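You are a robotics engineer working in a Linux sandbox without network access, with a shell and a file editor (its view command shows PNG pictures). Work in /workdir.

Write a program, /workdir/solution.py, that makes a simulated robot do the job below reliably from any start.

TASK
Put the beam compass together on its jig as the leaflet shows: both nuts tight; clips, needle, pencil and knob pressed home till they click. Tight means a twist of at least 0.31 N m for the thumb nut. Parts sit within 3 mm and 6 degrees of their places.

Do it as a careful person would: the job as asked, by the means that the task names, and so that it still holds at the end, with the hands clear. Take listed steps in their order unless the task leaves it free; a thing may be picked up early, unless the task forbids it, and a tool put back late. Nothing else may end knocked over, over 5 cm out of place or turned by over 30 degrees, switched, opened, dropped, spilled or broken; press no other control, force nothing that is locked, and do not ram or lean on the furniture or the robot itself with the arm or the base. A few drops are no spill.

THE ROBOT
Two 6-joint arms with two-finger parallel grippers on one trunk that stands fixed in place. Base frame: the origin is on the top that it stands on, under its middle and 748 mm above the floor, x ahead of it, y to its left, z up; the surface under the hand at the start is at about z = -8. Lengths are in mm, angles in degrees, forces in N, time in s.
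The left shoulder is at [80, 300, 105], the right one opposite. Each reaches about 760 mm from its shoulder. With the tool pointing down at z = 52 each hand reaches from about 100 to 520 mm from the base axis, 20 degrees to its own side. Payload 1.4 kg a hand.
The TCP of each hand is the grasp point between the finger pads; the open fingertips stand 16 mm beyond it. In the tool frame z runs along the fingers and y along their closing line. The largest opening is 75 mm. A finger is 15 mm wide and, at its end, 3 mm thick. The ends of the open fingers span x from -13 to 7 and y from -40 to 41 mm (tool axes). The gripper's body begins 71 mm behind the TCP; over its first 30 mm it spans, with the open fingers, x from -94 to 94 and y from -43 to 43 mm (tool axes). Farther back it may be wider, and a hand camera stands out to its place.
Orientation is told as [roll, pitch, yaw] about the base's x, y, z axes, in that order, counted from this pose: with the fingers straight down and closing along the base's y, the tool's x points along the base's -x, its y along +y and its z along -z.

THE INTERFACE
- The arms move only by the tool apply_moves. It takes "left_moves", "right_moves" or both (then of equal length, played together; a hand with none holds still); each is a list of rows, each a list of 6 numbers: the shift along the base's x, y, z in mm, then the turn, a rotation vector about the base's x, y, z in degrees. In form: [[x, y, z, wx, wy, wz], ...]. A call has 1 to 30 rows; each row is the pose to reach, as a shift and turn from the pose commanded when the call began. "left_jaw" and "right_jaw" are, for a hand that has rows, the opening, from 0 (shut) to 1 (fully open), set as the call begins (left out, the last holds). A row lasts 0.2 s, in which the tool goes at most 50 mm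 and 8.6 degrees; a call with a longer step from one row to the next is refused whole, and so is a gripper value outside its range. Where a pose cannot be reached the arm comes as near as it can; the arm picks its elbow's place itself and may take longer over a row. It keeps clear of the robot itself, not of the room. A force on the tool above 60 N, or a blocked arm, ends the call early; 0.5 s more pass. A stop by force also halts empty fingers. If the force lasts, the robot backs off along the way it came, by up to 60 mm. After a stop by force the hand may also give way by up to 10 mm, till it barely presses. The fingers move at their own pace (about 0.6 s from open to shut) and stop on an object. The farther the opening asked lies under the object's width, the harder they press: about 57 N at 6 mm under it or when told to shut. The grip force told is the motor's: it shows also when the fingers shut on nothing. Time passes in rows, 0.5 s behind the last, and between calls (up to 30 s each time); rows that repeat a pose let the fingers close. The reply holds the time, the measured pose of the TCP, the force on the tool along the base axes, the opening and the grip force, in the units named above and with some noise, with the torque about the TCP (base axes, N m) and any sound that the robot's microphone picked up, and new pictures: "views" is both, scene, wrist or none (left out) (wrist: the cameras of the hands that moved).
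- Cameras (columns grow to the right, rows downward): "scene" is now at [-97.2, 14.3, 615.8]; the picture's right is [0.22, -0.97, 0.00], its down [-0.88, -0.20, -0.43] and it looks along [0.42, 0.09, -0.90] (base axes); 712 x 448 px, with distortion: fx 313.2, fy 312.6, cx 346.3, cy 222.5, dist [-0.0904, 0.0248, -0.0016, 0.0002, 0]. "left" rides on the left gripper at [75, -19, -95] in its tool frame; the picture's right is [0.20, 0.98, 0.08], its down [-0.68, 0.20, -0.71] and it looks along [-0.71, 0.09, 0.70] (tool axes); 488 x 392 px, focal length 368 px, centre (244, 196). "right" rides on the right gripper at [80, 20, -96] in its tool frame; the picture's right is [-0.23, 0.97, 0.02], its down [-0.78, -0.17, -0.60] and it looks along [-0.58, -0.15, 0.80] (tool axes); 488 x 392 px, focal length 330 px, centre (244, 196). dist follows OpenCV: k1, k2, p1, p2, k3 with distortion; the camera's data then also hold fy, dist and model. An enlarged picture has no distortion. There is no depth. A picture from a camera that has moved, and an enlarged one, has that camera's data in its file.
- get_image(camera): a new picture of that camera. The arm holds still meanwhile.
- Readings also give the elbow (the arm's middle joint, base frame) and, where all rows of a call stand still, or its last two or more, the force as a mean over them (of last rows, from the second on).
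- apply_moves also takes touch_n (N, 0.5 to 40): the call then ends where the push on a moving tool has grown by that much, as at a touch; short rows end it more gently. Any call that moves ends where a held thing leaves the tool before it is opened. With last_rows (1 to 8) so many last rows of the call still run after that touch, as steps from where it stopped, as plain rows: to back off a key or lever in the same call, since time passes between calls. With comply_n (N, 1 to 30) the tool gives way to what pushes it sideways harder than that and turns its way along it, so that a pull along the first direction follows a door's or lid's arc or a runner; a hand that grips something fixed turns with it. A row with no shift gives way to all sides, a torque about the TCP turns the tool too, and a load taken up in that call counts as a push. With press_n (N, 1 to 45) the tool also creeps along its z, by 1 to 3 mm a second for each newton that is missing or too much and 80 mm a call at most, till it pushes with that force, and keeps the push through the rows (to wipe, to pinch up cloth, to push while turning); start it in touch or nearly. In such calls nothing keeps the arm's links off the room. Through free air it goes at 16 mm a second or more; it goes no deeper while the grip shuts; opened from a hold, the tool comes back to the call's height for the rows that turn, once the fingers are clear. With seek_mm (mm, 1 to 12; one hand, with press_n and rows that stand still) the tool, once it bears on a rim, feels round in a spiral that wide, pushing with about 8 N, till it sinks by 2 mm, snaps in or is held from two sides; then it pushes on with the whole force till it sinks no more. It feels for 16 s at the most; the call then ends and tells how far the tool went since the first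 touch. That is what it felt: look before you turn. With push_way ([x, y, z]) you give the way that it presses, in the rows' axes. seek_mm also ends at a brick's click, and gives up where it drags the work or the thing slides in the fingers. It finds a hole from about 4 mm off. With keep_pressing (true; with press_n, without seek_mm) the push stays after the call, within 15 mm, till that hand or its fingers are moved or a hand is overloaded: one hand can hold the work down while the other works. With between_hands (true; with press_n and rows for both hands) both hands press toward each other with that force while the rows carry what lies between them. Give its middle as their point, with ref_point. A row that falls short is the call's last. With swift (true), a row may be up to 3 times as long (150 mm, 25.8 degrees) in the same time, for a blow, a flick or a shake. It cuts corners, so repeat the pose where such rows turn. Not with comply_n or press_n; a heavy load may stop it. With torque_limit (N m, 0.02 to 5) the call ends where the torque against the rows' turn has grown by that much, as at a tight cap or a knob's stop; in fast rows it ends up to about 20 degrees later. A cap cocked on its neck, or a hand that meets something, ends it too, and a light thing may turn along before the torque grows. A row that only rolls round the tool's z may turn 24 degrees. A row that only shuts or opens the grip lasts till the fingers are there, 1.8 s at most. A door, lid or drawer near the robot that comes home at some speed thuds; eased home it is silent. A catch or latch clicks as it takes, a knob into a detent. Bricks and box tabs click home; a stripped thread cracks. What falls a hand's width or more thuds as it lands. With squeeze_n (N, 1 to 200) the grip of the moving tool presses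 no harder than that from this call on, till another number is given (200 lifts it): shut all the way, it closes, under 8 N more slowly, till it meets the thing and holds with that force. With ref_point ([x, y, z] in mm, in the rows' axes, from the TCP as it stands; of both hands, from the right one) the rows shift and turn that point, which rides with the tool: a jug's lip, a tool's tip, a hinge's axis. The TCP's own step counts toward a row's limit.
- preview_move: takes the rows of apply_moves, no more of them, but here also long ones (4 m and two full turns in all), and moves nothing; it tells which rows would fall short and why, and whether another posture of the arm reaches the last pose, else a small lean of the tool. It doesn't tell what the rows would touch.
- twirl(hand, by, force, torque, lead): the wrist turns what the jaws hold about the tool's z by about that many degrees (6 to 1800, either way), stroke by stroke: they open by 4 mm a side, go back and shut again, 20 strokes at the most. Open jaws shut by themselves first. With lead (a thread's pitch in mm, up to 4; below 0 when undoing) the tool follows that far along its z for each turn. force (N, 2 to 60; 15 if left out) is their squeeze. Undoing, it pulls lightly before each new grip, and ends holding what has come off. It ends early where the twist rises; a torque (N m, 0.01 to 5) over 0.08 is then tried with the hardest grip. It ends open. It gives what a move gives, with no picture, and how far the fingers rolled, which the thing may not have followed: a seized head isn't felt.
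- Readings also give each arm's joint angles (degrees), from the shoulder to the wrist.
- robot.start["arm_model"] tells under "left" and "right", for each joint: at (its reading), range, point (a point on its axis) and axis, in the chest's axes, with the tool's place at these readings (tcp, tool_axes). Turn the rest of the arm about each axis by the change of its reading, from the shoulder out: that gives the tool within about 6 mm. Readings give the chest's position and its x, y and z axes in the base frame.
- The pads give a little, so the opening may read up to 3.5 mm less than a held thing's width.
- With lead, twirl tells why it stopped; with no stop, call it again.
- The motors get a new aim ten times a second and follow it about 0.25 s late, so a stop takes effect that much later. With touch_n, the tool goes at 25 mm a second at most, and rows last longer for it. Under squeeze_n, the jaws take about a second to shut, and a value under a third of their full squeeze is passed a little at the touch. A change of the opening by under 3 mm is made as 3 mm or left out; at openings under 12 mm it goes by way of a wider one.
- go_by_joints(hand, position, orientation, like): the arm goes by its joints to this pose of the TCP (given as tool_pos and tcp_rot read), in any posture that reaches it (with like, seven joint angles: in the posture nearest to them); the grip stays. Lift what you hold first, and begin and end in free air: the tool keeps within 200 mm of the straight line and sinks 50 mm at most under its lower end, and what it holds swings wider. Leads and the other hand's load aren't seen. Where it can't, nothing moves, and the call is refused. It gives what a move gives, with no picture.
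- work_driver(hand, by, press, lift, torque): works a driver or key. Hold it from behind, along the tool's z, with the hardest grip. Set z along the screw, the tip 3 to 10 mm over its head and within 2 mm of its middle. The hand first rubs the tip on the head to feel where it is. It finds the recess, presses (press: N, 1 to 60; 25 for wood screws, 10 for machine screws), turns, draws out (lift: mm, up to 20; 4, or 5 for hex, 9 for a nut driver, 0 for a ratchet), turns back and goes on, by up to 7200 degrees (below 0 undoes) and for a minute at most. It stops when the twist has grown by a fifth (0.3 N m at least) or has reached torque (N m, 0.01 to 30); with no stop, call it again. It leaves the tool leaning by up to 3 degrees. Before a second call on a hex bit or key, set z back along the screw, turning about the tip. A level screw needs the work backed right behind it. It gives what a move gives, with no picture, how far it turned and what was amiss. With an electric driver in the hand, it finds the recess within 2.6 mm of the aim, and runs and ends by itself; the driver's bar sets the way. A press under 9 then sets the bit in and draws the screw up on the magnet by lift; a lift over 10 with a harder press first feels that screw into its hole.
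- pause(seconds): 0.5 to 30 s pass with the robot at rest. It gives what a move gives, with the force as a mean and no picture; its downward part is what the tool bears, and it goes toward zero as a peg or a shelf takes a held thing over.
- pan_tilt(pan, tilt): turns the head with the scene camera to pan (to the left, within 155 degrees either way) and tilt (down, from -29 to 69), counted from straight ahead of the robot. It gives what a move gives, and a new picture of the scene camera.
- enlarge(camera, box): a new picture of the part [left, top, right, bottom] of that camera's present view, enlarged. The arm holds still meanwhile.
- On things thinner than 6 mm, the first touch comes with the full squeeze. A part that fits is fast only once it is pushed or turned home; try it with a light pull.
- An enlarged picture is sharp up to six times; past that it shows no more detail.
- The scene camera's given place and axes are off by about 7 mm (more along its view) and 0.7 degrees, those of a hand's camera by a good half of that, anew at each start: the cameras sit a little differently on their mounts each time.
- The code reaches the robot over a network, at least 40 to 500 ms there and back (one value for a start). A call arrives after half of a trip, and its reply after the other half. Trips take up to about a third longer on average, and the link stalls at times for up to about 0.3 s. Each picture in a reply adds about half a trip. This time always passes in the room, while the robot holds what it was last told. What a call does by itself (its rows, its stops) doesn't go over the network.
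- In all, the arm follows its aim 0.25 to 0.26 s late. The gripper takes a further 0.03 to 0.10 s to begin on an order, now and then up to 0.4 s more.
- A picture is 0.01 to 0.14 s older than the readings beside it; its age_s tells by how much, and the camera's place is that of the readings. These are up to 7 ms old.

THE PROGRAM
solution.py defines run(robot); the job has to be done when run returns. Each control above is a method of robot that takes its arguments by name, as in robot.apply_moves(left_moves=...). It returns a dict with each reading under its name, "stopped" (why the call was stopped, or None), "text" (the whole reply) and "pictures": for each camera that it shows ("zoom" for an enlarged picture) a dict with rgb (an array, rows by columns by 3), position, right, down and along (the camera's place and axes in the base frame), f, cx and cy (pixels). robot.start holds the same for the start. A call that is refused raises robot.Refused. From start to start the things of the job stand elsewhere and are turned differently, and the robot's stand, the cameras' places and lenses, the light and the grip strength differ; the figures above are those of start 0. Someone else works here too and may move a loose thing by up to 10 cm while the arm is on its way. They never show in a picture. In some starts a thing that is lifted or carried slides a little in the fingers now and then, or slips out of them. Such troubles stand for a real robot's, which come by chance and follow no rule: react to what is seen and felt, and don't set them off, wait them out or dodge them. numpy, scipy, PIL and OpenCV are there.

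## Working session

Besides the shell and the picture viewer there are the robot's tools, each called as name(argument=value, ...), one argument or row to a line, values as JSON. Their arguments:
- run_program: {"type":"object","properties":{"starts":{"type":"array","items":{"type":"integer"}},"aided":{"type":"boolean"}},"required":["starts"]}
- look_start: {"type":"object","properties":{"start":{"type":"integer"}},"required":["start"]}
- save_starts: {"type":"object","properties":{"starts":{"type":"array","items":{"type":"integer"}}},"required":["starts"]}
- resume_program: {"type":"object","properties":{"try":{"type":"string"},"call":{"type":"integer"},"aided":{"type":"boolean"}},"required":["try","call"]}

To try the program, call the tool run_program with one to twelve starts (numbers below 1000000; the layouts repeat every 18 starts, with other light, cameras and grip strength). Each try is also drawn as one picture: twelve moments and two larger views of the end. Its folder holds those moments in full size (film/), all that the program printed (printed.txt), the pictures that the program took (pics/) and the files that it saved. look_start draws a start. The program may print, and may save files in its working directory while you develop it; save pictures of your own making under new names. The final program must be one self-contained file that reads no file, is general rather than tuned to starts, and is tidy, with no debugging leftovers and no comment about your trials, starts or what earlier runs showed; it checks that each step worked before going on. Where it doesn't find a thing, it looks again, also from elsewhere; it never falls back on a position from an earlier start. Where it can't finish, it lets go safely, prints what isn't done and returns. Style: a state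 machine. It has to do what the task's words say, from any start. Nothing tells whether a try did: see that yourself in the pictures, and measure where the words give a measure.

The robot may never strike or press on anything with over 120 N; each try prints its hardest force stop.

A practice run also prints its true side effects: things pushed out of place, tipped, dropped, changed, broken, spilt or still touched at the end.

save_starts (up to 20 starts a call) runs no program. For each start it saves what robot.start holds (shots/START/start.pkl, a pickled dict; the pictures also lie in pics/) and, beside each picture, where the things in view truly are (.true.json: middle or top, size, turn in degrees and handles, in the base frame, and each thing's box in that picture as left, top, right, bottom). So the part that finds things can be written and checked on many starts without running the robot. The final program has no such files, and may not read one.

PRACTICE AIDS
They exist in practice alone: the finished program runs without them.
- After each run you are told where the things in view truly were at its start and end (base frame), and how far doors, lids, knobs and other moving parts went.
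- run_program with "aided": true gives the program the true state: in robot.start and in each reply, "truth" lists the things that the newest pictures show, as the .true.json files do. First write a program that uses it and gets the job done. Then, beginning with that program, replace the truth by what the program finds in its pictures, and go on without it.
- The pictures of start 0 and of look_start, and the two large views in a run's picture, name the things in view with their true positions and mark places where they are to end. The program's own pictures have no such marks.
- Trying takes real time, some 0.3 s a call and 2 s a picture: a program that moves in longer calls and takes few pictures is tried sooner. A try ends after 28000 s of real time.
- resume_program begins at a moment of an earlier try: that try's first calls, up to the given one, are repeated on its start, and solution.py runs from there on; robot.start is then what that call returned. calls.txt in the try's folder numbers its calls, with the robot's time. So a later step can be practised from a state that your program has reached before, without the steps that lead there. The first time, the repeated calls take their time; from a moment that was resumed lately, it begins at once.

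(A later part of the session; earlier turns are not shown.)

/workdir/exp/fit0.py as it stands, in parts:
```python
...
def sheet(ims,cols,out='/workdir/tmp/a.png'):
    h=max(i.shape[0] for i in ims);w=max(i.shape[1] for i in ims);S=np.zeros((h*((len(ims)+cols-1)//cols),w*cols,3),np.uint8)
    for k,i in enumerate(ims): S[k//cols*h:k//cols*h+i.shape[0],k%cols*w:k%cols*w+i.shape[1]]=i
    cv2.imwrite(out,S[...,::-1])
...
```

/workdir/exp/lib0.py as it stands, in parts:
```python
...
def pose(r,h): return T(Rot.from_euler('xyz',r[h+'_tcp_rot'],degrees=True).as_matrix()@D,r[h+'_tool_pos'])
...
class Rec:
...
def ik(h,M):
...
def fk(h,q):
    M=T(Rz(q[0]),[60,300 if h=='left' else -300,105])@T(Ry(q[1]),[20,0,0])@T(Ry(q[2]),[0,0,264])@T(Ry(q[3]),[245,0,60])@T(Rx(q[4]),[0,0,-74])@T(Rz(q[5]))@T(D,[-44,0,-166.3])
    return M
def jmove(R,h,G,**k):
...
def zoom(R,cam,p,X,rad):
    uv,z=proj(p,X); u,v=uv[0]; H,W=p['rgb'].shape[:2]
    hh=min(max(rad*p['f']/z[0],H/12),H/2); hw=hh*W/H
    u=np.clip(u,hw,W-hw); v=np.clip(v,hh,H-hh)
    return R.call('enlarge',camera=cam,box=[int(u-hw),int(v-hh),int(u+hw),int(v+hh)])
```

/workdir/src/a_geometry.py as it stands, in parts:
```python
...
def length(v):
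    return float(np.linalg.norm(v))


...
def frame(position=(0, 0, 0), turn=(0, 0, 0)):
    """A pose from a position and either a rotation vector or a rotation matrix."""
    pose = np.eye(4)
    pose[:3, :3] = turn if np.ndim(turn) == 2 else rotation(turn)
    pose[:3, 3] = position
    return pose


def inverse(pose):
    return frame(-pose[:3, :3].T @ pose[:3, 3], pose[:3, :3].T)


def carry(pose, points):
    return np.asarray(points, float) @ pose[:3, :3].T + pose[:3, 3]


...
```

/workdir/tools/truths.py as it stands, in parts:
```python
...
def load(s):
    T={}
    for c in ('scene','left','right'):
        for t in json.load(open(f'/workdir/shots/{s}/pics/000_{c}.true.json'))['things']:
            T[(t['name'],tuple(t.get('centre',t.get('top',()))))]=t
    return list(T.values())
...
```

View /workdir/tmp/a.png

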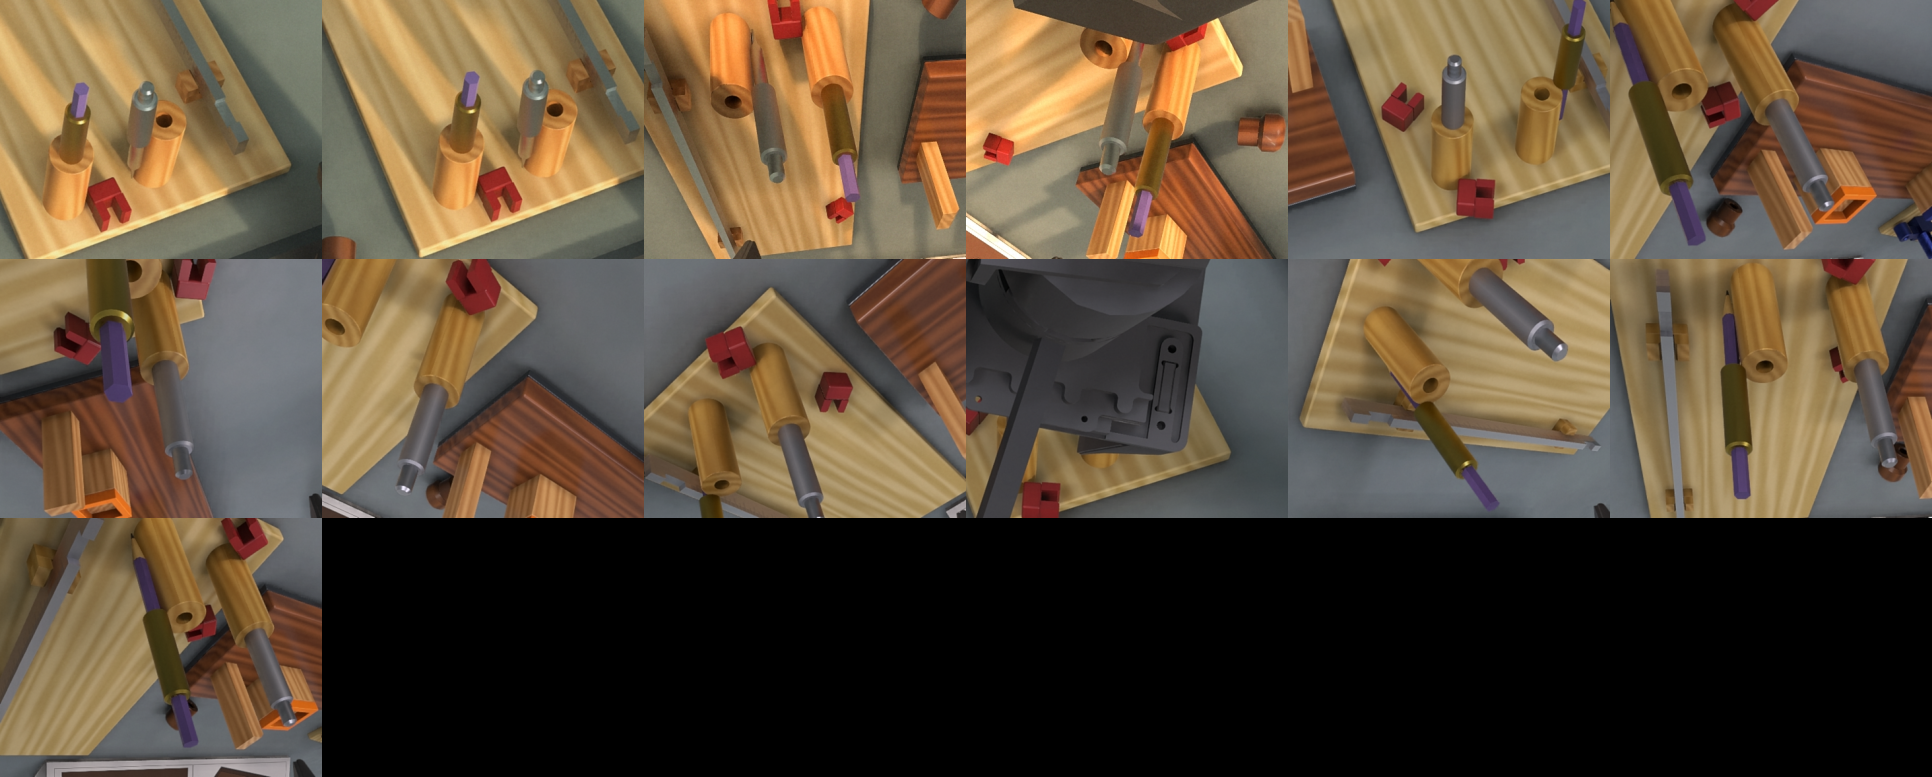

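```bash
cd /workdir && df -h . | tail -1 && cat > exp/e5.py <<'E'
def run(robot):
    R=Rec(robot); R.cmd={h:pose(R.r,h) for h in('left','right')}
    for h,sg in (('left',1),('right',-1)):
        q=ik(h,R.cmd[h]); q1=q[0] if q is not None else 0
        jmove(R,h,fk(h,[q1,10,-15,-10,0,0])); jmove(R,h,fk(h,[sg*110,15,-20,-10,0,0]))
    T={}; meta=[]
    def head(pan):
        r=robot.pan_tilt(pan=pan,tilt=52)
        for t in r['truth']: T[(t['name'],tuple(t['centre']))]=t
        return r['pictures']['scene']
    os.makedirs('m',exist_ok=True)
    for pan,ys,fine in ((-30,(-500,-300),np.arange(-480,-200,110)),(0,(-100,100),np.arange(-150,200,110)),(38,(300,500,700),np.arange(290,700,110))):
        sc=head(pan)
        for c,rad in [((x,y,10),rad) for x in (200,400) for y in ys for rad in (170,280)]+[((x,y,10),40) for x in range(140,560,65) for y in fine]:
            p=zoom(R,'scene',sc,np.array(c),rad)['pictures']['zoom']; R.log=[]
            cv2.imwrite(f'm/{len(meta)}.png',p.pop('rgb')[...,::-1]); meta.append((c,rad,p))
    pickle.dump((list(T.values()),meta,{k:v for k,v in R.r.items() if k!='pictures'}),open('meta.pkl','wb'))
    robot.pan_tilt(pan=150,tilt=-20)
E
cat exp/lib0.py exp/e5.py > solution.py
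```

```text
/dev/vda        252G  2.0G   80G   3% /
```

run_program(
  starts=[108,109,110,111,112,113,114,115,116],
  aided=true,
)

```text
start 108: the program ran to its end; ended at 78 s after 113 calls; force stops 0; side effects: none; picture: runs/010_start108/film.png
truly, at the start (base frame, mm): needle head middle [433.0, 241.0, 31.0], turned 9.0 degrees; pencil head middle [418.0, 399.0, 21.0], turned -126.0 degrees; compass beam middle [354.0, -254.0, 19.0], turned 179.0 degrees; pressure pad middle [381.0, 340.0, 14.0], turned -104.0 degrees; pressure pad middle [365.0, 272.0, 14.0], turned -104.0 degrees; thumb nut middle [241.0, 392.0, 0.0], turned -175.0 degrees; end clip middle [209.0, -158.0, 9.0], turned 161.0 degrees; thumb nut middle [218.0, 304.0, 0.0], turned 68.0 degrees; end clip middle [280.0, -139.0, 9.0], turned 130.0 degrees; compass needle middle [232.0, -153.0, 62.0], turned -91.0 degrees; holder pencil middle [235.0, -220.0, 67.0], turned -3.0 degrees; wooden knob middle [407.0, -66.0, 5.0], turned 167.0 degrees; head board middle [378.0, 305.0, 1.0], turned -104.0 degrees; beam board middle [355.0, -204.0, 27.0], turned -91.0 degrees; white t-shirt middle [359.0, -505.0, 32.0], its own corners (two of the hem, then the upper outer ends) [[360.0, -443.0, -2.0], [363.0, -506.0, -2.0], [264.0, -542.0, -2.0], [438.0, -458.0, -2.0]], the middle of its top edge [354.0, -595.0, 0.0], 19% lying open; laundry tray middle [353.0, -504.0, 22.0], turned -91.0 degrees
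truly, at the end (base frame, mm): needle head middle [433.0, 241.0, 31.0], turned 9.0 degrees; pencil head middle [418.0, 399.0, 21.0], turned -126.0 degrees; pressure pad middle [381.0, 340.0, 14.0], turned -104.0 degrees; pressure pad middle [365.0, 272.0, 14.0], turned -104.0 degrees

start 109: the program ran to its end; ended at 37 s after 113 calls; force stops 0; side effects: none; picture: runs/010_start109/film.png
truly, at the start (base frame, mm): needle head middle [521.0, 470.0, 30.0], turned -32.0 degrees; pencil head middle [531.0, 407.0, 30.0], turned 70.0 degrees; compass beam middle [319.0, -102.0, 19.0], turned 173.0 degrees; pressure pad middle [452.0, 521.0, 15.0], turned -115.0 degrees; pressure pad middle [422.0, 457.0, 15.0], turned -115.0 degrees; thumb nut middle [377.0, 569.0, 10.0], turned 13.0 degrees; end clip middle [400.0, 49.0, 1.0], turned -57.0 degrees; thumb nut middle [516.0, 326.0, 1.0], turned -92.0 degrees; end clip middle [256.0, -8.0, 10.0], turned -44.0 degrees; compass needle middle [213.0, 8.0, 61.0], turned -97.0 degrees; holder pencil middle [206.0, -42.0, 66.0], turned -97.0 degrees; wooden knob middle [305.0, 61.0, 6.0], turned 168.0 degrees; white t-shirt middle [276.0, -335.0, 32.0], its own corners (two of the hem, then the upper outer ends) [[291.0, -275.0, -1.0], [280.0, -337.0, -1.0], [175.0, -350.0, -2.0], [363.0, -307.0, -2.0]], the middle of its top edge [251.0, -422.0, 1.0], 19% lying open; laundry tray middle [271.0, -332.0, 20.0], turned -104.0 degrees; beam board middle [325.0, -54.0, 27.0], turned -97.0 degrees; head board middle [443.0, 487.0, 2.0], turned -115.0 degrees
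truly, at the end (base frame, mm): needle head middle [521.0, 470.0, 30.0], turned -32.0 degrees; pencil head middle [531.0, 407.0, 30.0], turned 70.0 degrees; pressure pad middle [452.0, 521.0, 15.0], turned -115.0 degrees; pressure pad middle [422.0, 457.0, 15.0], turned -115.0 degrees; thumb nut middle [377.0, 569.0, 10.0], turned 13.0 degrees; thumb nut middle [516.0, 326.0, 1.0], turned -92.0 degrees

start 110: the program ran to its end; ended at 55 s after 113 calls; force stops 0; side effects: none; picture: runs/010_start110/film.png
truly, at the start (base frame, mm): needle head middle [406.0, 161.0, 26.0], turned 63.0 degrees; pencil head middle [336.0, 346.0, 35.0], turned -176.0 degrees; compass beam middle [323.0, -289.0, 24.0], turned 4.0 degrees; pressure pad middle [241.0, 317.0, 19.0], turned -87.0 degrees; pressure pad middle [245.0, 242.0, 19.0], turned -87.0 degrees; thumb nut middle [188.0, 335.0, 14.0], turned 152.0 degrees; end clip middle [394.0, -75.0, 6.0], turned 95.0 degrees; thumb nut middle [290.0, 226.0, 14.0], turned -145.0 degrees; end clip middle [366.0, -201.0, 15.0], turned 179.0 degrees; compass needle middle [200.0, -203.0, 65.0], turned -86.0 degrees; holder pencil middle [204.0, -253.0, 70.0], turned -86.0 degrees; wooden knob middle [172.0, -155.0, 10.0], turned 160.0 degrees; beam board middle [320.0, -242.0, 31.0], turned -86.0 degrees; head board middle [249.0, 280.0, 7.0], turned -87.0 degrees; white t-shirt middle [356.0, -543.0, 37.0], its own corners (two of the hem, then the upper outer ends) [[353.0, -481.0, 4.0], [360.0, -544.0, 4.0], [264.0, -586.0, 4.0], [432.0, -491.0, 4.0]], the middle of its top edge [356.0, -634.0, 6.0], 19% lying open; flag middle [342.0, 549.0, 17.0], its own corners [[316.0, 472.0, 4.0],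 [282.0, 567.0, 0.0], [284.0, 633.0, 0.0], [439.0, 520.0, 1.0]], 36% lying open
truly, at the end (base frame, mm): needle head middle [406.0, 161.0, 26.0], turned 63.0 degrees; pencil head middle [336.0, 346.0, 35.0], turned -176.0 degrees; flag middle [342.0, 549.0, 17.0], its own corners [[316.0, 472.0, 4.0], [282.0, 567.0, 0.0], [284.0, 633.0, 0.0], [439.0, 520.0, 1.0]], 36% lying open

start 111: the program ran to its end; ended at 31 s after 113 calls; force stops 0; side effects: none; picture: runs/010_start111/film.png
truly, at the start (base frame, mm): needle head middle [461.0, 83.0, 19.0], turned -40.0 degrees; pencil head middle [439.0, 293.0, 29.0], turned 129.0 degrees; compass beam middle [322.0, -162.0, 1.0], turned -7.0 degrees; pressure pad middle [367.0, 302.0, 14.0], turned -95.0 degrees; pressure pad middle [360.0, 227.0, 14.0], turned -95.0 degrees; thumb nut middle [312.0, 348.0, 7.0], turned -162.0 degrees; end clip middle [393.0, -231.0, 8.0], turned -156.0 degrees; thumb nut middle [427.0, 235.0, 9.0], turned 1.0 degrees; end clip middle [198.0, -269.0, -1.0], turned 166.0 degrees; compass needle middle [246.0, -219.0, 57.0], turned 10.0 degrees; holder pencil middle [251.0, -267.0, 62.0], turned -83.0 degrees; wooden knob middle [426.0, -120.0, 4.0], turned -23.0 degrees; head board middle [369.0, 264.0, 1.0], turned -95.0 degrees; beam board middle [364.0, -250.0, 24.0], turned -83.0 degrees; flag middle [479.0, 524.0, 11.0], its own corners [[442.0, 452.0, -3.0], [423.0, 552.0, -7.0], [436.0, 616.0, -7.0], [570.0, 480.0, -6.0]], 36% lying open; white t-shirt middle [321.0, -557.0, 31.0], its own corners (two of the hem, then the upper outer ends) [[328.0, -495.0, -2.0], [325.0, -558.0, -2.0], [223.0, -585.0, -3.0], [404.0, -518.0, -3.0]],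 the middle of its top edge [307.0, -646.0, 0.0], 19% lying open
truly, at the end (base frame, mm): pencil head middle [439.0, 293.0, 29.0], turned 129.0 degrees; pressure pad middle [367.0, 302.0, 14.0], turned -95.0 degrees; pressure pad middle [360.0, 227.0, 14.0], turned -95.0 degrees; thumb nut middle [312.0, 348.0, 7.0], turned -162.0 degrees; thumb nut middle [427.0, 235.0, 9.0], turned 1.0 degrees

start 112: the program ran to its end; ended at 53 s after 113 calls; force stops 0; side effects: none; picture: runs/010_start112/film.png
truly, at the start (base frame, mm): needle head middle [384.0, 251.0, 28.0], turned -109.0 degrees; pencil head middle [375.0, 366.0, 22.0], turned 39.0 degrees; compass beam middle [397.0, -273.0, 16.0], turned -175.0 degrees; pressure pad middle [326.0, 314.0, 13.0], turned -97.0 degrees; pressure pad middle [317.0, 239.0, 13.0], turned -97.0 degrees; thumb nut middle [232.0, 307.0, 8.0], turned -66.0 degrees; end clip middle [403.0, -214.0, 8.0], turned -130.0 degrees; thumb nut middle [267.0, 236.0, 8.0], turned 115.0 degrees; end clip middle [418.0, -116.0, -1.0], turned 45.0 degrees; compass needle middle [277.0, -192.0, 56.0], turned -85.0 degrees; holder pencil middle [281.0, -239.0, 61.0], turned -85.0 degrees; wooden knob middle [457.0, -90.0, 3.0], turned 17.0 degrees; head board middle [327.0, 276.0, 1.0], turned -97.0 degrees; beam board middle [394.0, -227.0, 24.0], turned -85.0 degrees; white t-shirt middle [433.0, -517.0, 31.0], its own corners (two of the hem, then the upper outer ends) [[426.0, -456.0, -2.0], [437.0, -518.0, -2.0], [344.0, -567.0, -3.0], [505.0, -460.0, -3.0]], the middle of its top edge [440.0, -608.0, -1.0], 19% lying open; laundry tray middle [427.0, -517.0, 19.0], turned -84.0 degrees
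truly, at the end (base frame, mm): needle head middle [384.0, 251.0, 28.0], turned -109.0 degrees; pencil head middle [375.0, 366.0, 22.0], turned 39.0 degrees; flag middle [343.0, 572.0, 11.0], its own corners [[323.0, 493.0, -3.0], [282.0, 586.0, -7.0], [280.0, 651.0, -7.0], [442.0, 549.0, -6.0]], 36% lying open

start 113: the program ran to its end; ended at 40 s after 113 calls; force stops 0; side effects: none; picture: runs/010_start113/film.png
truly, at the start (base frame, mm): needle head middle [381.0, 98.0, 17.0], turned 63.0 degrees; pencil head middle [382.0, 242.0, 26.0], turned 178.0 degrees; compass beam middle [318.0, -308.0, 15.0], turned -179.0 degrees; pressure pad middle [311.0, 290.0, 11.0], turned -101.0 degrees; pressure pad middle [296.0, 211.0, 11.0], turned -101.0 degrees; thumb nut middle [282.0, 318.0, 6.0], turned 155.0 degrees; end clip middle [303.0, -171.0, -2.0], turned -100.0 degrees; thumb nut middle [376.0, 163.0, 6.0], turned -86.0 degrees; end clip middle [164.0, -259.0, -2.0], turned 66.0 degrees; compass needle middle [189.0, -213.0, 52.0], turned 79.0 degrees; holder pencil middle [215.0, -278.0, 59.0], turned 94.0 degrees; wooden knob middle [355.0, -205.0, 11.0], turned -49.0 degrees; head board middle [310.0, 249.0, -1.0], turned -101.0 degrees; beam board middle [317.0, -262.0, 22.0], turned -89.0 degrees; flag middle [382.0, 530.0, 9.0], its own corners [[350.0, 455.0, -5.0], [324.0, 553.0, -8.0], [332.0, 618.0, -8.0], [476.0, 492.0, -7.0]], 36% lying open; white t-shirt middle [302.0, -560.0, 30.0], its own corners (two of the hem, then the upper outer ends) [[305.0, -498.0, -4.0], [306.0, -561.0, -4.0], [206.0, -595.0, -4.0], [382.0, -515.0, -4.0]], the middle of its top edge [295.0, -650.0, -2.0], 19% lying open
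truly, at the end (base frame, mm): pencil head middle [382.0, 242.0, 26.0], turned 178.0 degrees; thumb nut middle [376.0, 163.0, 6.0], turned -86.0 degrees

start 114: the program ran to its end; ended at 39 s after 113 calls; force stops 0; side effects: none; picture: runs/010_start114/film.png
truly, at the start (base frame, mm): needle head middle [438.0, 146.0, 22.0], turned -17.0 degrees; pencil head middle [509.0, 343.0, 23.0], turned 42.0 degrees; compass beam middle [293.0, -270.0, 19.0], turned -1.0 degrees; pressure pad middle [366.0, 350.0, 15.0], turned 66.0 degrees; pressure pad middle [357.0, 277.0, 15.0], turned -100.0 degrees; thumb nut middle [292.0, 382.0, 10.0], turned -119.0 degrees; end clip middle [306.0, -166.0, 10.0], turned 81.0 degrees; thumb nut middle [274.0, 271.0, 10.0], turned 43.0 degrees; end clip middle [380.0, -89.0, 0.0], turned -93.0 degrees; compass needle middle [164.0, -183.0, 62.0], turned -44.0 degrees; holder pencil middle [170.0, -221.0, 68.0], turned -91.0 degrees; wooden knob middle [366.0, -235.0, 15.0], turned 37.0 degrees; head board middle [370.0, 316.0, 2.0], turned -100.0 degrees; beam board middle [294.0, -219.0, 27.0], turned -91.0 degrees; white t-shirt middle [255.0, -507.0, 32.0], its own corners (two of the hem, then the upper outer ends) [[266.0, -446.0, -2.0], [259.0, -509.0, -2.0], [156.0, -529.0, -2.0], [341.0, -474.0, -2.0]], the middle of its top edge [235.0, -596.0, 0.0], 19% lying open; compass jig middle [293.0, 56.0, 39.0], turned -101.0 degrees
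truly, at the end (base frame, mm): needle head middle [438.0, 146.0, 22.0], turned -17.0 degrees; pencil head middle [509.0, 343.0, 23.0], turned 42.0 degrees; pressure pad middle [366.0, 350.0, 15.0], turned 66.0 degrees; pressure pad middle [357.0, 277.0, 15.0], turned -100.0 degrees

start 115: the program ran to its end; ended at 71 s after 113 calls; force stops 0; side effects: none; picture: runs/010_start115/film.png
truly, at the start (base frame, mm): needle head middle [402.0, 92.0, 21.0], turned -32.0 degrees; pencil head middle [331.0, 249.0, 30.0], turned 162.0 degrees; compass beam middle [447.0, -411.0, 19.0], turned 7.0 degrees; pressure pad middle [270.0, 178.0, 15.0], turned -64.0 degrees; pressure pad middle [302.0, 110.0, 15.0], turned -64.0 degrees; thumb nut middle [230.0, 123.0, 11.0], turned 1.0 degrees; end clip middle [365.0, -336.0, 10.0], turned 138.0 degrees; thumb nut middle [341.0, 108.0, 11.0], turned 62.0 degrees; end clip middle [457.0, -251.0, 2.0], turned 172.0 degrees; compass needle middle [326.0, -322.0, 58.0], turned 63.0 degrees; holder pencil middle [331.0, -383.0, 63.0], turned -83.0 degrees; wooden knob middle [371.0, -279.0, 6.0], turned 165.0 degrees; beam board middle [442.0, -366.0, 26.0], turned -83.0 degrees; flag middle [298.0, 414.0, 14.0], its own corners [[287.0, 334.0, 0.0], [236.0, 421.0, -4.0], [226.0, 486.0, -4.0], [399.0, 403.0, -3.0]], 36% lying open; head board middle [292.0, 147.0, 3.0], turned -64.0 degrees; compass jig middle [323.0, -125.0, 37.0], turned -77.0 degrees
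truly, at the end (base frame, mm):

start 116: the program ran to its end; ended at 81 s after 113 calls; force stops 0; side effects: none; picture: runs/010_start116/film.png
truly, at the start (base frame, mm): needle head middle [390.0, 140.0, 25.0], turned -4.0 degrees; pencil head middle [376.0, 296.0, 34.0], turned 99.0 degrees; compass beam middle [401.0, -313.0, 22.0], turned -164.0 degrees; pressure pad middle [267.0, 327.0, 17.0], turned -82.0 degrees; pressure pad middle [278.0, 255.0, 17.0], turned -82.0 degrees; thumb nut middle [194.0, 339.0, 12.0], turned -81.0 degrees; end clip middle [444.0, -269.0, 13.0], turned 77.0 degrees; thumb nut middle [180.0, 118.0, 4.0], turned 36.0 degrees; end clip middle [235.0, -138.0, 4.0], turned 166.0 degrees; compass needle middle [254.0, -254.0, 66.0], turned -74.0 degrees; holder pencil middle [269.0, -304.0, 71.0], turned -74.0 degrees; wooden knob middle [415.0, -64.0, 8.0], turned 3.0 degrees; beam board middle [386.0, -265.0, 30.0], turned -74.0 degrees; head board middle [278.0, 292.0, 5.0], turned -82.0 degrees; white t-shirt middle [461.0, -513.0, 35.0], its own corners (two of the hem, then the upper outer ends) [[450.0, -452.0, 1.0], [465.0, -513.0, 1.0], [376.0, -568.0, 1.0], [529.0, -451.0, 1.0]], the middle of its top edge [474.0, -603.0, 3.0], 19% lying open; laundry tray middle [455.0, -513.0, 22.0], turned -80.0 degrees
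truly, at the end (base frame, mm): needle head middle [390.0, 140.0, 25.0], turned -4.0 degrees; pencil head middle [376.0, 296.0, 34.0], turned 99.0 degrees; flag middle [294.0, 567.0, 15.0], its own corners [[280.0, 487.0, 1.0], [232.0, 577.0, -3.0], [225.0, 642.0, -3.0], [394.0, 551.0, -2.0]], 36% lying open
```

run_program(
  starts=[117,118,119,120,121,122,124,125],
  aided=true,
)

```text
start 117: the program ran to its end; ended at 32 s after 113 calls; force stops 0; side effects: none; picture: runs/011_start117/film.png
truly, at the start (base frame, mm): needle head middle [479.0, 407.0, 21.0], turned -134.0 degrees; pencil head middle [511.0, 609.0, 30.0], turned 129.0 degrees; compass beam middle [313.0, 2.0, 19.0], turned 169.0 degrees; pressure pad middle [409.0, 629.0, 16.0], turned -103.0 degrees; pressure pad middle [393.0, 559.0, 16.0], turned -103.0 degrees; thumb nut middle [325.0, 631.0, 11.0], turned 23.0 degrees; end clip middle [323.0, 38.0, 10.0], turned 132.0 degrees; thumb nut middle [335.0, 520.0, 2.0], turned -40.0 degrees; end clip middle [396.0, 47.0, 10.0], turned 36.0 degrees; compass needle middle [236.0, 115.0, 58.0], turned -154.0 degrees; holder pencil middle [213.0, 65.0, 63.0], turned 43.0 degrees; wooden knob middle [412.0, 205.0, 7.0], turned -157.0 degrees; white t-shirt middle [294.0, -238.0, 34.0], its own corners (two of the hem, then the upper outer ends) [[307.0, -178.0, 1.0], [298.0, -240.0, 1.0], [194.0, -257.0, 1.0], [380.0, -207.0, 1.0]], the middle of its top edge [272.0, -326.0, 3.0], 19% lying open; laundry tray middle [289.0, -236.0, 25.0], turned -102.0 degrees; head board middle [407.0, 592.0, 4.0], turned -103.0 degrees; compass jig middle [344.0, 324.0, 37.0], turned -102.0 degrees
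truly, at the end (base frame, mm): needle head middle [479.0, 407.0, 21.0], turned -134.0 degrees; pencil head middle [511.0, 609.0, 30.0], turned 129.0 degrees; pressure pad middle [409.0, 629.0, 16.0], turned -103.0 degrees; pressure pad middle [393.0, 559.0, 16.0], turned -103.0 degrees; thumb nut middle [325.0, 631.0, 11.0], turned 23.0 degrees; thumb nut middle [335.0, 520.0, 2.0], turned -40.0 degrees
STOP stopped in row 21 (right hand): the arm was blocked; the commanded pose is now the measured one

start 118: the program ran to its end; ended at 45 s after 113 calls; force stops 0; side effects: none; picture: runs/011_start118/film.png
truly, at the start (base frame, mm): needle head middle [366.0, 181.0, 16.0], turned 109.0 degrees; pencil head middle [336.0, 416.0, 25.0], turned -133.0 degrees; compass beam middle [293.0, -145.0, 6.0], turned 6.0 degrees; pressure pad middle [254.0, 369.0, 11.0], turned -81.0 degrees; pressure pad middle [266.0, 290.0, 11.0], turned 88.0 degrees; thumb nut middle [208.0, 344.0, 6.0], turned 125.0 degrees; end clip middle [277.0, -245.0, 5.0], turned 104.0 degrees; thumb nut middle [327.0, 272.0, 6.0], turned 81.0 degrees; end clip middle [230.0, -199.0, -3.0], turned 84.0 degrees; compass needle middle [266.0, -186.0, 49.0], turned 72.0 degrees; holder pencil middle [280.0, -216.0, 57.0], turned -100.0 degrees; wooden knob middle [395.0, -36.0, 1.0], turned 36.0 degrees; beam board middle [375.0, -203.0, 20.0], turned -84.0 degrees; head board middle [265.0, 330.0, -1.0], turned -81.0 degrees; white t-shirt middle [437.0, -474.0, 29.0], its own corners (two of the hem, then the upper outer ends) [[427.0, -412.0, -4.0], [441.0, -474.0, -4.0], [350.0, -527.0, -4.0], [506.0, -414.0, -4.0]], the middle of its top edge [447.0, -564.0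, -2.0], 19% lying open; laundry tray middle [431.0, -474.0, 20.0], turned -81.0 degrees
truly, at the end (base frame, mm): needle head middle [366.0, 181.0, 16.0], turned 109.0 degrees; pencil head middle [336.0, 416.0, 25.0], turned -133.0 degrees; flag middle [300.0, 610.0, 9.0], its own corners [[284.0, 531.0, -5.0], [239.0, 621.0, -9.0], [233.0, 687.0, -9.0], [400.0, 592.0, -8.0]], 36% lying open

start 119: the program ran to its end; ended at 32 s after 113 calls; force stops 0; side effects: none; picture: runs/011_start119/film.png
truly, at the start (base frame, mm): needle head middle [405.0, 287.0, 37.0], turned -81.0 degrees; pencil head middle [362.0, 369.0, 37.0], turned -135.0 degrees; compass beam middle [292.0, -288.0, 26.0], turned 171.0 degrees; pressure pad middle [324.0, 338.0, 20.0], turned -88.0 degrees; pressure pad middle [326.0, 262.0, 20.0], turned -88.0 degrees; thumb nut middle [249.0, 319.0, 15.0], turned 144.0 degrees; end clip middle [365.0, -136.0, 7.0], turned -21.0 degrees; thumb nut middle [401.0, 106.0, 7.0], turned 110.0 degrees; end clip middle [172.0, -123.0, 10.0], turned 82.0 degrees; compass needle middle [184.0, -171.0, 70.0], turned -99.0 degrees; holder pencil middle [176.0, -223.0, 75.0], turned -99.0 degrees; wooden knob middle [314.0, -178.0, 22.0], turned 21.0 degrees; head board middle [331.0, 300.0, 8.0], turned -88.0 degrees; beam board middle [300.0, -238.0, 34.0], turned -99.0 degrees; flag middle [441.0, 538.0, 18.0], its own corners [[403.0, 467.0, 4.0], [386.0, 567.0, 0.0], [400.0, 631.0, 0.0], [532.0, 492.0, 1.0]], 36% lying open; white t-shirt middle [261.0, -539.0, 38.0], its own corners (two of the hem, then the upper outer ends) [[269.0, -478.0, 5.0], [265.0, -541.0, 5.0], [162.0, -565.0, 4.0], [345.0, -502.0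, 4.0]], the middle of its top edge [245.0, -629.0, 7.0], 19% lying open
truly, at the end (base frame, mm): needle head middle [405.0, 287.0, 37.0], turned -81.0 degrees; pencil head middle [362.0, 369.0, 37.0], turned -135.0 degrees

start 120: the program ran to its end; ended at 98 s after 113 calls; force stops 0; side effects: none; picture: runs/011_start120/film.png
truly, at the start (base frame, mm): needle head middle [303.0, 306.0, 31.0], turned -148.0 degrees; pencil head middle [263.0, 405.0, 31.0], turned -67.0 degrees; compass beam middle [162.0, -87.0, 4.0], turned -84.0 degrees; pressure pad middle [223.0, 319.0, 16.0], turned -88.0 degrees; thumb nut middle [357.0, 418.0, 3.0], turned -115.0 degrees; end clip middle [359.0, -37.0, 3.0], turned -108.0 degrees; thumb nut middle [158.0, 327.0, 12.0], turned 177.0 degrees; end clip middle [391.0, -153.0, 12.0], turned -167.0 degrees; compass needle middle [212.0, -201.0, 59.0], turned 130.0 degrees; holder pencil middle [215.0, -142.0, 64.0], turned -163.0 degrees; wooden knob middle [373.0, -107.0, 16.0], turned 170.0 degrees; beam board middle [330.0, -170.0, 27.0], turned -82.0 degrees; head board middle [228.0, 355.0, 5.0], turned -88.0 degrees; white t-shirt middle [342.0, -483.0, 35.0], its own corners (two of the hem, then the upper outer ends) [[339.0, -421.0, 2.0], [346.0, -484.0, 2.0], [250.0, -527.0, 2.0], [417.0, -430.0, 2.0]], the middle of its top edge [343.0, -574.0, 4.0], 19% lying open; laundry tray middle [336.0, -482.0, 23.0], turned -87.0 degrees; compass leaflet middle [569.0, 89.0, 129.0], turned -87.0 degrees
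truly, at the end (base frame, mm): thumb nut middle [357.0, 418.0, 3.0], turned -115.0 degrees; flag middle [317.0, 609.0, 15.0], its own corners [[293.0, 532.0, 1.0], [257.0, 627.0, -2.0], [259.0, 692.0, -2.0], [414.0, 581.0, -2.0]], 36% lying open

start 121: the program ran to its end; ended at 82 s after 113 calls; force stops 0; side effects: none; picture: runs/011_start121/film.png
truly, at the start (base frame, mm): needle head middle [272.0, 295.0, 20.0], turned -138.0 degrees; pencil head middle [448.0, 390.0, 29.0], turned 161.0 degrees; compass beam middle [299.0, -262.0, 18.0], turned 168.0 degrees; pressure pad middle [408.0, 360.0, 14.0], turned -94.0 degrees; pressure pad middle [403.0, 284.0, 14.0], turned -94.0 degrees; thumb nut middle [330.0, 409.0, 6.0], turned 160.0 degrees; end clip middle [276.0, -188.0, 9.0], turned -13.0 degrees; thumb nut middle [474.0, 159.0, 0.0], turned 108.0 degrees; end clip middle [415.0, -126.0, 0.0], turned -88.0 degrees; compass needle middle [204.0, -147.0, 59.0], turned 144.0 degrees; holder pencil middle [194.0, -196.0, 64.0], turned -102.0 degrees; wooden knob middle [182.0, -76.0, 4.0], turned -151.0 degrees; head board middle [411.0, 322.0, 2.0], turned -94.0 degrees; beam board middle [309.0, -215.0, 25.0], turned -102.0 degrees; white t-shirt middle [257.0, -486.0, 32.0], its own corners (two of the hem, then the upper outer ends) [[271.0, -426.0, -1.0], [260.0, -488.0, -1.0], [156.0, -503.0, -2.0], [344.0, -457.0, -2.0]], the middle of its top edge [233.0, -574.0, 0.0], 19% lying open; compass jig middle [332.0, 64.0, 37.0], turned -105.0 degrees
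truly, at the end (base frame, mm): pencil head middle [448.0, 390.0, 29.0], turned 161.0 degrees; pressure pad middle [408.0, 360.0, 14.0], turned -94.0 degrees; pressure pad middle [403.0, 284.0, 14.0], turned -94.0 degrees; thumb nut middle [330.0, 409.0, 6.0], turned 160.0 degrees; thumb nut middle [474.0, 159.0, 0.0], turned 108.0 degrees

start 122: the program ran to its end; ended at 50 s after 113 calls; force stops 0; side effects: none; picture: runs/011_start122/film.png
truly, at the start (base frame, mm): needle head middle [344.0, 161.0, 22.0], turned 137.0 degrees; pencil head middle [356.0, 350.0, 31.0], turned 72.0 degrees; compass beam middle [264.0, -263.0, 20.0], turned 1.0 degrees; pressure pad middle [258.0, 320.0, 17.0], turned -77.0 degrees; pressure pad middle [276.0, 242.0, 17.0], turned -77.0 degrees; thumb nut middle [161.0, 281.0, 12.0], turned 173.0 degrees; end clip middle [142.0, -195.0, 12.0], turned 1.0 degrees; thumb nut middle [239.0, 213.0, 12.0], turned -113.0 degrees; end clip middle [319.0, -163.0, 12.0], turned 136.0 degrees; compass needle middle [150.0, -209.0, 58.0], turned 112.0 degrees; holder pencil middle [153.0, -177.0, 63.0], turned 50.0 degrees; wooden knob middle [134.0, -110.0, 8.0], turned -24.0 degrees; head board middle [273.0, 282.0, 5.0], turned -77.0 degrees; beam board middle [263.0, -219.0, 27.0], turned -89.0 degrees; white t-shirt middle [294.0, -536.0, 35.0], its own corners (two of the hem, then the upper outer ends) [[294.0, -474.0, 2.0], [298.0, -537.0, 2.0], [199.0, -574.0, 1.0], [372.0, -488.0, 2.0]], the middle of its top edge [289.0, -627.0, 4.0], 19% lying open; flag middle [336.0, 556.0, 15.0], its own corners [[307.0, 480.0, 1.0], [278.0, 577.0, -3.0], [283.0, 642.0, -3.0], [432.0, 521.0, -2.0]],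 36% lying open
truly, at the end (base frame, mm): pencil head middle [356.0, 350.0, 31.0], turned 72.0 degrees; flag middle [336.0, 556.0, 15.0], its own corners [[307.0, 480.0, 1.0], [278.0, 577.0, -3.0], [283.0, 642.0, -3.0], [432.0, 521.0, -2.0]], 36% lying open

start 124: the program ran to its end; ended at 94 s after 113 calls; force stops 0; side effects: none; picture: runs/011_start124/film.png
truly, at the start (base frame, mm): needle head middle [179.0, 42.0, 28.0], turned 143.0 degrees; pencil head middle [354.0, 141.0, 28.0], turned 51.0 degrees; compass beam middle [402.0, -431.0, 16.0], turned -169.0 degrees; pressure pad middle [254.0, 155.0, 15.0], turned -78.0 degrees; pressure pad middle [270.0, 81.0, 15.0], turned -78.0 degrees; thumb nut middle [227.0, 204.0, -1.0], turned 51.0 degrees; end clip middle [455.0, -243.0, -1.0], turned 164.0 degrees; thumb nut middle [412.0, -20.0, -1.0], turned 62.0 degrees; end clip middle [450.0, -331.0, 8.0], turned 54.0 degrees; compass needle middle [274.0, -364.0, 56.0], turned -79.0 degrees; wooden knob middle [419.0, -389.0, 13.0], turned 86.0 degrees; beam board middle [393.0, -386.0, 24.0], turned -79.0 degrees; flag middle [328.0, 406.0, 11.0], its own corners [[311.0, 327.0, -3.0], [266.0, 418.0, -7.0], [262.0, 483.0, -7.0], [427.0, 387.0, -6.0]], 36% lying open; compass jig middle [308.0, -133.0, 35.0], turned -82.0 degrees; head board middle [268.0, 119.0, 2.0], turned -78.0 degrees; compass leaflet middle [611.0, -118.0, 125.0], turned -82.0 degrees
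truly, at the end (base frame, mm):

start 125: the program ran to its end; ended at 30 s after 113 calls; force stops 0; side effects: none; picture: runs/011_start125/film.png
truly, at the start (base frame, mm): needle head middle [465.0, 199.0, 27.0], turned -175.0 degrees; pencil head middle [301.0, 305.0, 20.0], turned 174.0 degrees; compass beam middle [409.0, -285.0, 8.0], turned -95.0 degrees; pressure pad middle [357.0, 244.0, 13.0], turned -86.0 degrees; pressure pad middle [362.0, 170.0, 13.0], turned -86.0 degrees; thumb nut middle [437.0, 276.0, 8.0], turned 19.0 degrees; end clip middle [300.0, -327.0, 7.0], turned 154.0 degrees; thumb nut middle [295.0, 182.0, 8.0], turned -44.0 degrees; end clip middle [302.0, -277.0, 7.0], turned 107.0 degrees; compass needle middle [251.0, -280.0, 56.0], turned -86.0 degrees; holder pencil middle [254.0, -329.0, 61.0], turned -86.0 degrees; wooden knob middle [197.0, -296.0, 3.0], turned -157.0 degrees; beam board middle [369.0, -317.0, 23.0], turned -86.0 degrees; head board middle [365.0, 207.0, 0.0], turned -86.0 degrees; flag middle [446.0, 467.0, 10.0], its own corners [[413.0, 394.0, -4.0], [389.0, 492.0, -8.0], [398.0, 557.0, -8.0], [540.0, 427.0, -7.0]], 36% lying open; compass jig middle [313.0, -56.0, 34.0], turned -94.0 degrees
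truly, at the end (base frame, mm): needle head middle [465.0, 199.0, 27.0], turned -175.0 degrees; pressure pad middle [357.0, 244.0, 13.0], turned -86.0 degrees; thumb nut middle [437.0, 276.0, 8.0], turned 19.0 degrees
```

```bash
cd /workdir && export OMP_NUM_THREADS=1 && cat > exp/t.py <<'E'
exec(open('/workdir/exp/fit0.py').read())
import glob
for d in sorted(glob.glob('runs/01[01]_*')):
    T,meta,r=pickle.load(open(d+'/meta.pkl','rb')); N={t['name']:t for t in T}; j=N['compass jig']; s=N['compass beam']['size'][0]/260
    J=inverse(frame(j['centre'][:2]+[j['foot_top_z'][0]],[0,0,j['yaw']]))
    f=lambda n:(carry(J,N[n]['centre'])[:2].round().astype(int).tolist(),int(N[n]['yaw']-j['yaw']),[int(v) for v in N[n]['size']]) if n in N else None
    print(d[-3:],len(T),round(s,3),[int(v) for v in j['centre'][:2]],int(j['yaw']),np.round(np.array(j['size'])/s),'L',f('compass leaflet'),'H',np.round(np.array(N['head board']['size'])/s),'B',np.round(np.array(N['beam board']['size'])/s),'T',f('laundry tray'))
E
python exp/t.py | tr -d '.,' 
```

```text
Traceback (most recent call last):
  File "/workdir/exp/t.py", line 4, in <module>
    T,meta,r=pickle.load(open(d+'/meta.pkl','rb')); N={t['name']:t for t in T}; j=N['compass jig']; s=N['compass beam']['size'][0]/260
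                                                                                  ~^^^^^^^^^^^^^^^
KeyError: 'compass jig'
```

```bash
cd /workdir && export OMP_NUM_THREADS=1 && cat > exp/t.py <<'E'
exec(open('/workdir/exp/fit0.py').read())
import glob
for d in sorted(glob.glob('runs/01[01]_*')):
    T,meta,r=pickle.load(open(d+'/meta.pkl','rb')); N={t['name']:t for t in T}; s=N['compass beam']['size'][0]/260
    f=lambda n:([int(v) for v in N[n]['centre'][:2]],int(N[n]['yaw'])) if n in N else None
    print(d[-3:],len(T),round(s,3),f('compass jig'),'L',f('compass leaflet'),'H',np.round(np.array(N['head board']['size'])/s),'B',np.round(np.array(N['beam board']['size'])/s) if 'beam board' in N else '')
for s in (9,1,0):
    r=pickle.load(open(f'shots/{s}/start.pkl','rb')); print({k:v for k,v in r.items() if 'pos' in k or 'joint' in k or 'axes' in k})
E
python exp/t.py | tr -d ',' 
```

```text
Traceback (most recent call last):
  File "/workdir/exp/t.py", line 6, in <module>
    print(d[-3:],len(T),round(s,3),f('compass jig'),'L',f('compass leaflet'),'H',np.round(np.array(N['head board']['size'])/s),'B',np.round(np.array(N['beam board']['size'])/s) if 'beam board' in N else '')
                                                                                                   ~^^^^^^^^^^^^^^
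KeyError: 'head board'
```

View /workdir/runs/011_start117/film.png

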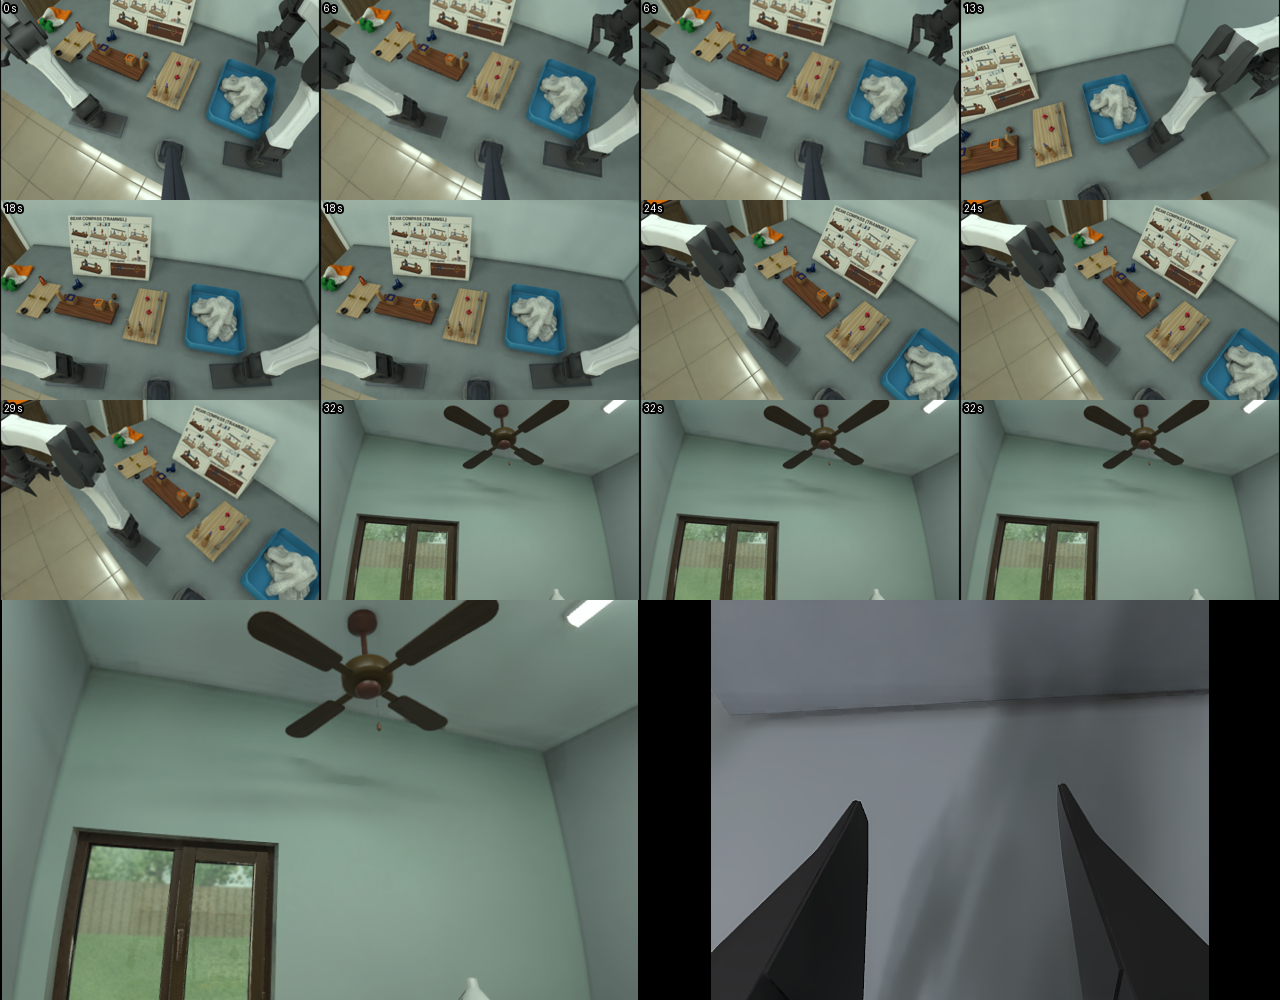

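```bash
cd /workdir && export OMP_NUM_THREADS=1 && cat > exp/t.py <<'E'
exec(open('/workdir/exp/fit0.py').read())
import glob
sys.path.insert(0,'tools'); from truths import load
ims=[]
for d in sorted(glob.glob('runs/01[01]_*')):
    T,meta,r=pickle.load(open(d+'/meta.pkl','rb')); N={t['name']:t for t in load(int(d[-3:])%18)+load(int(d[-3:])%18+18)+T}; s=N['compass beam']['size'][0]/260
    f=lambda n:([int(v) for v in N[n]['centre'][:2]],int(N[n]['yaw'])) if n in N else None
    g=lambda n:(np.array(N[n]['size'])/s).round().astype(int).tolist() if n in N else None
    print(d[-3:],round(s,3),f('compass jig'),g('compass jig'),'L',f('compass leaflet'),N.get('compass leaflet',{}).get('size'),'H',g('head board'),'B',g('beam board'))
    if d[-3:] in('111','118','120','125','114','117'):
      for n in ('beam board','head board'):
        c=np.array(N[n]['centre'] if n in N else [300,50,0]); k=min((i for i,m in enumerate(meta) if m[1]==170),key=lambda i:length(np.array(meta[i][0])-c))
        ims.append(cv2.resize(cv2.imread(f'{d}/m/{k}.png')[...,::-1],None,fx=.68,fy=.68,interpolation=cv2.INTER_AREA))
sheet(ims,4)
E
python exp/t.py | tr -d ',' | sed 's/\.0//g'
```

```text
108 15 None None L None None H [132 192 17] B [150 285 65]
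109 112 None None L None None H [137 223 17] B [150 285 65]
110 0.992 None None L None None H [148 211 16] B [150 285 66]
111 0.965 None None L None None H [154 212 19] B [150 286 65]
112 0.962 None None L None None H [157 233 18] B [150 285 66]
113 0.962 ([309 -49] -93) [300 110 88] L None None H [164 228 17] B [150 285 64]
114 15 ([293 56] -101) [300 110 88] L None None H [154 190 17] B [150 285 65]
115 0.946 ([323 -125] -77) [300 110 88] L None None H [155 238 17] B [150 284 64]
116 15 None None L None None H [137 209 16] B [150 286 65]
117 0.942 ([344 324] -102) [299 109 88] L None None H [151 216 18] B None
118 0.931 None None L None None H [170 222 18] B [150 285 64]
119 158 None None L None None H [143 198 15] B [150 285 65]
120 0.935 None None L ([569 89] -87) [420 193 265] H [151 218 17] B [150 286 65]
121 0.988 ([332 64] -105) [299 110 88] L None None H [152 201 17] B [150 285 65]
122 0.931 None None L None None H [169 243 18] B [150 285 64]
124 0.958 ([308 -133] -82) [300 110 88] L ([611 -118] -82) [420 193 265] H [156 236 19] B [150 285 65]
125 0.973 ([313 -56] -94) [300 110 88] L None None H [150 214 18] B [150 285 65]
```

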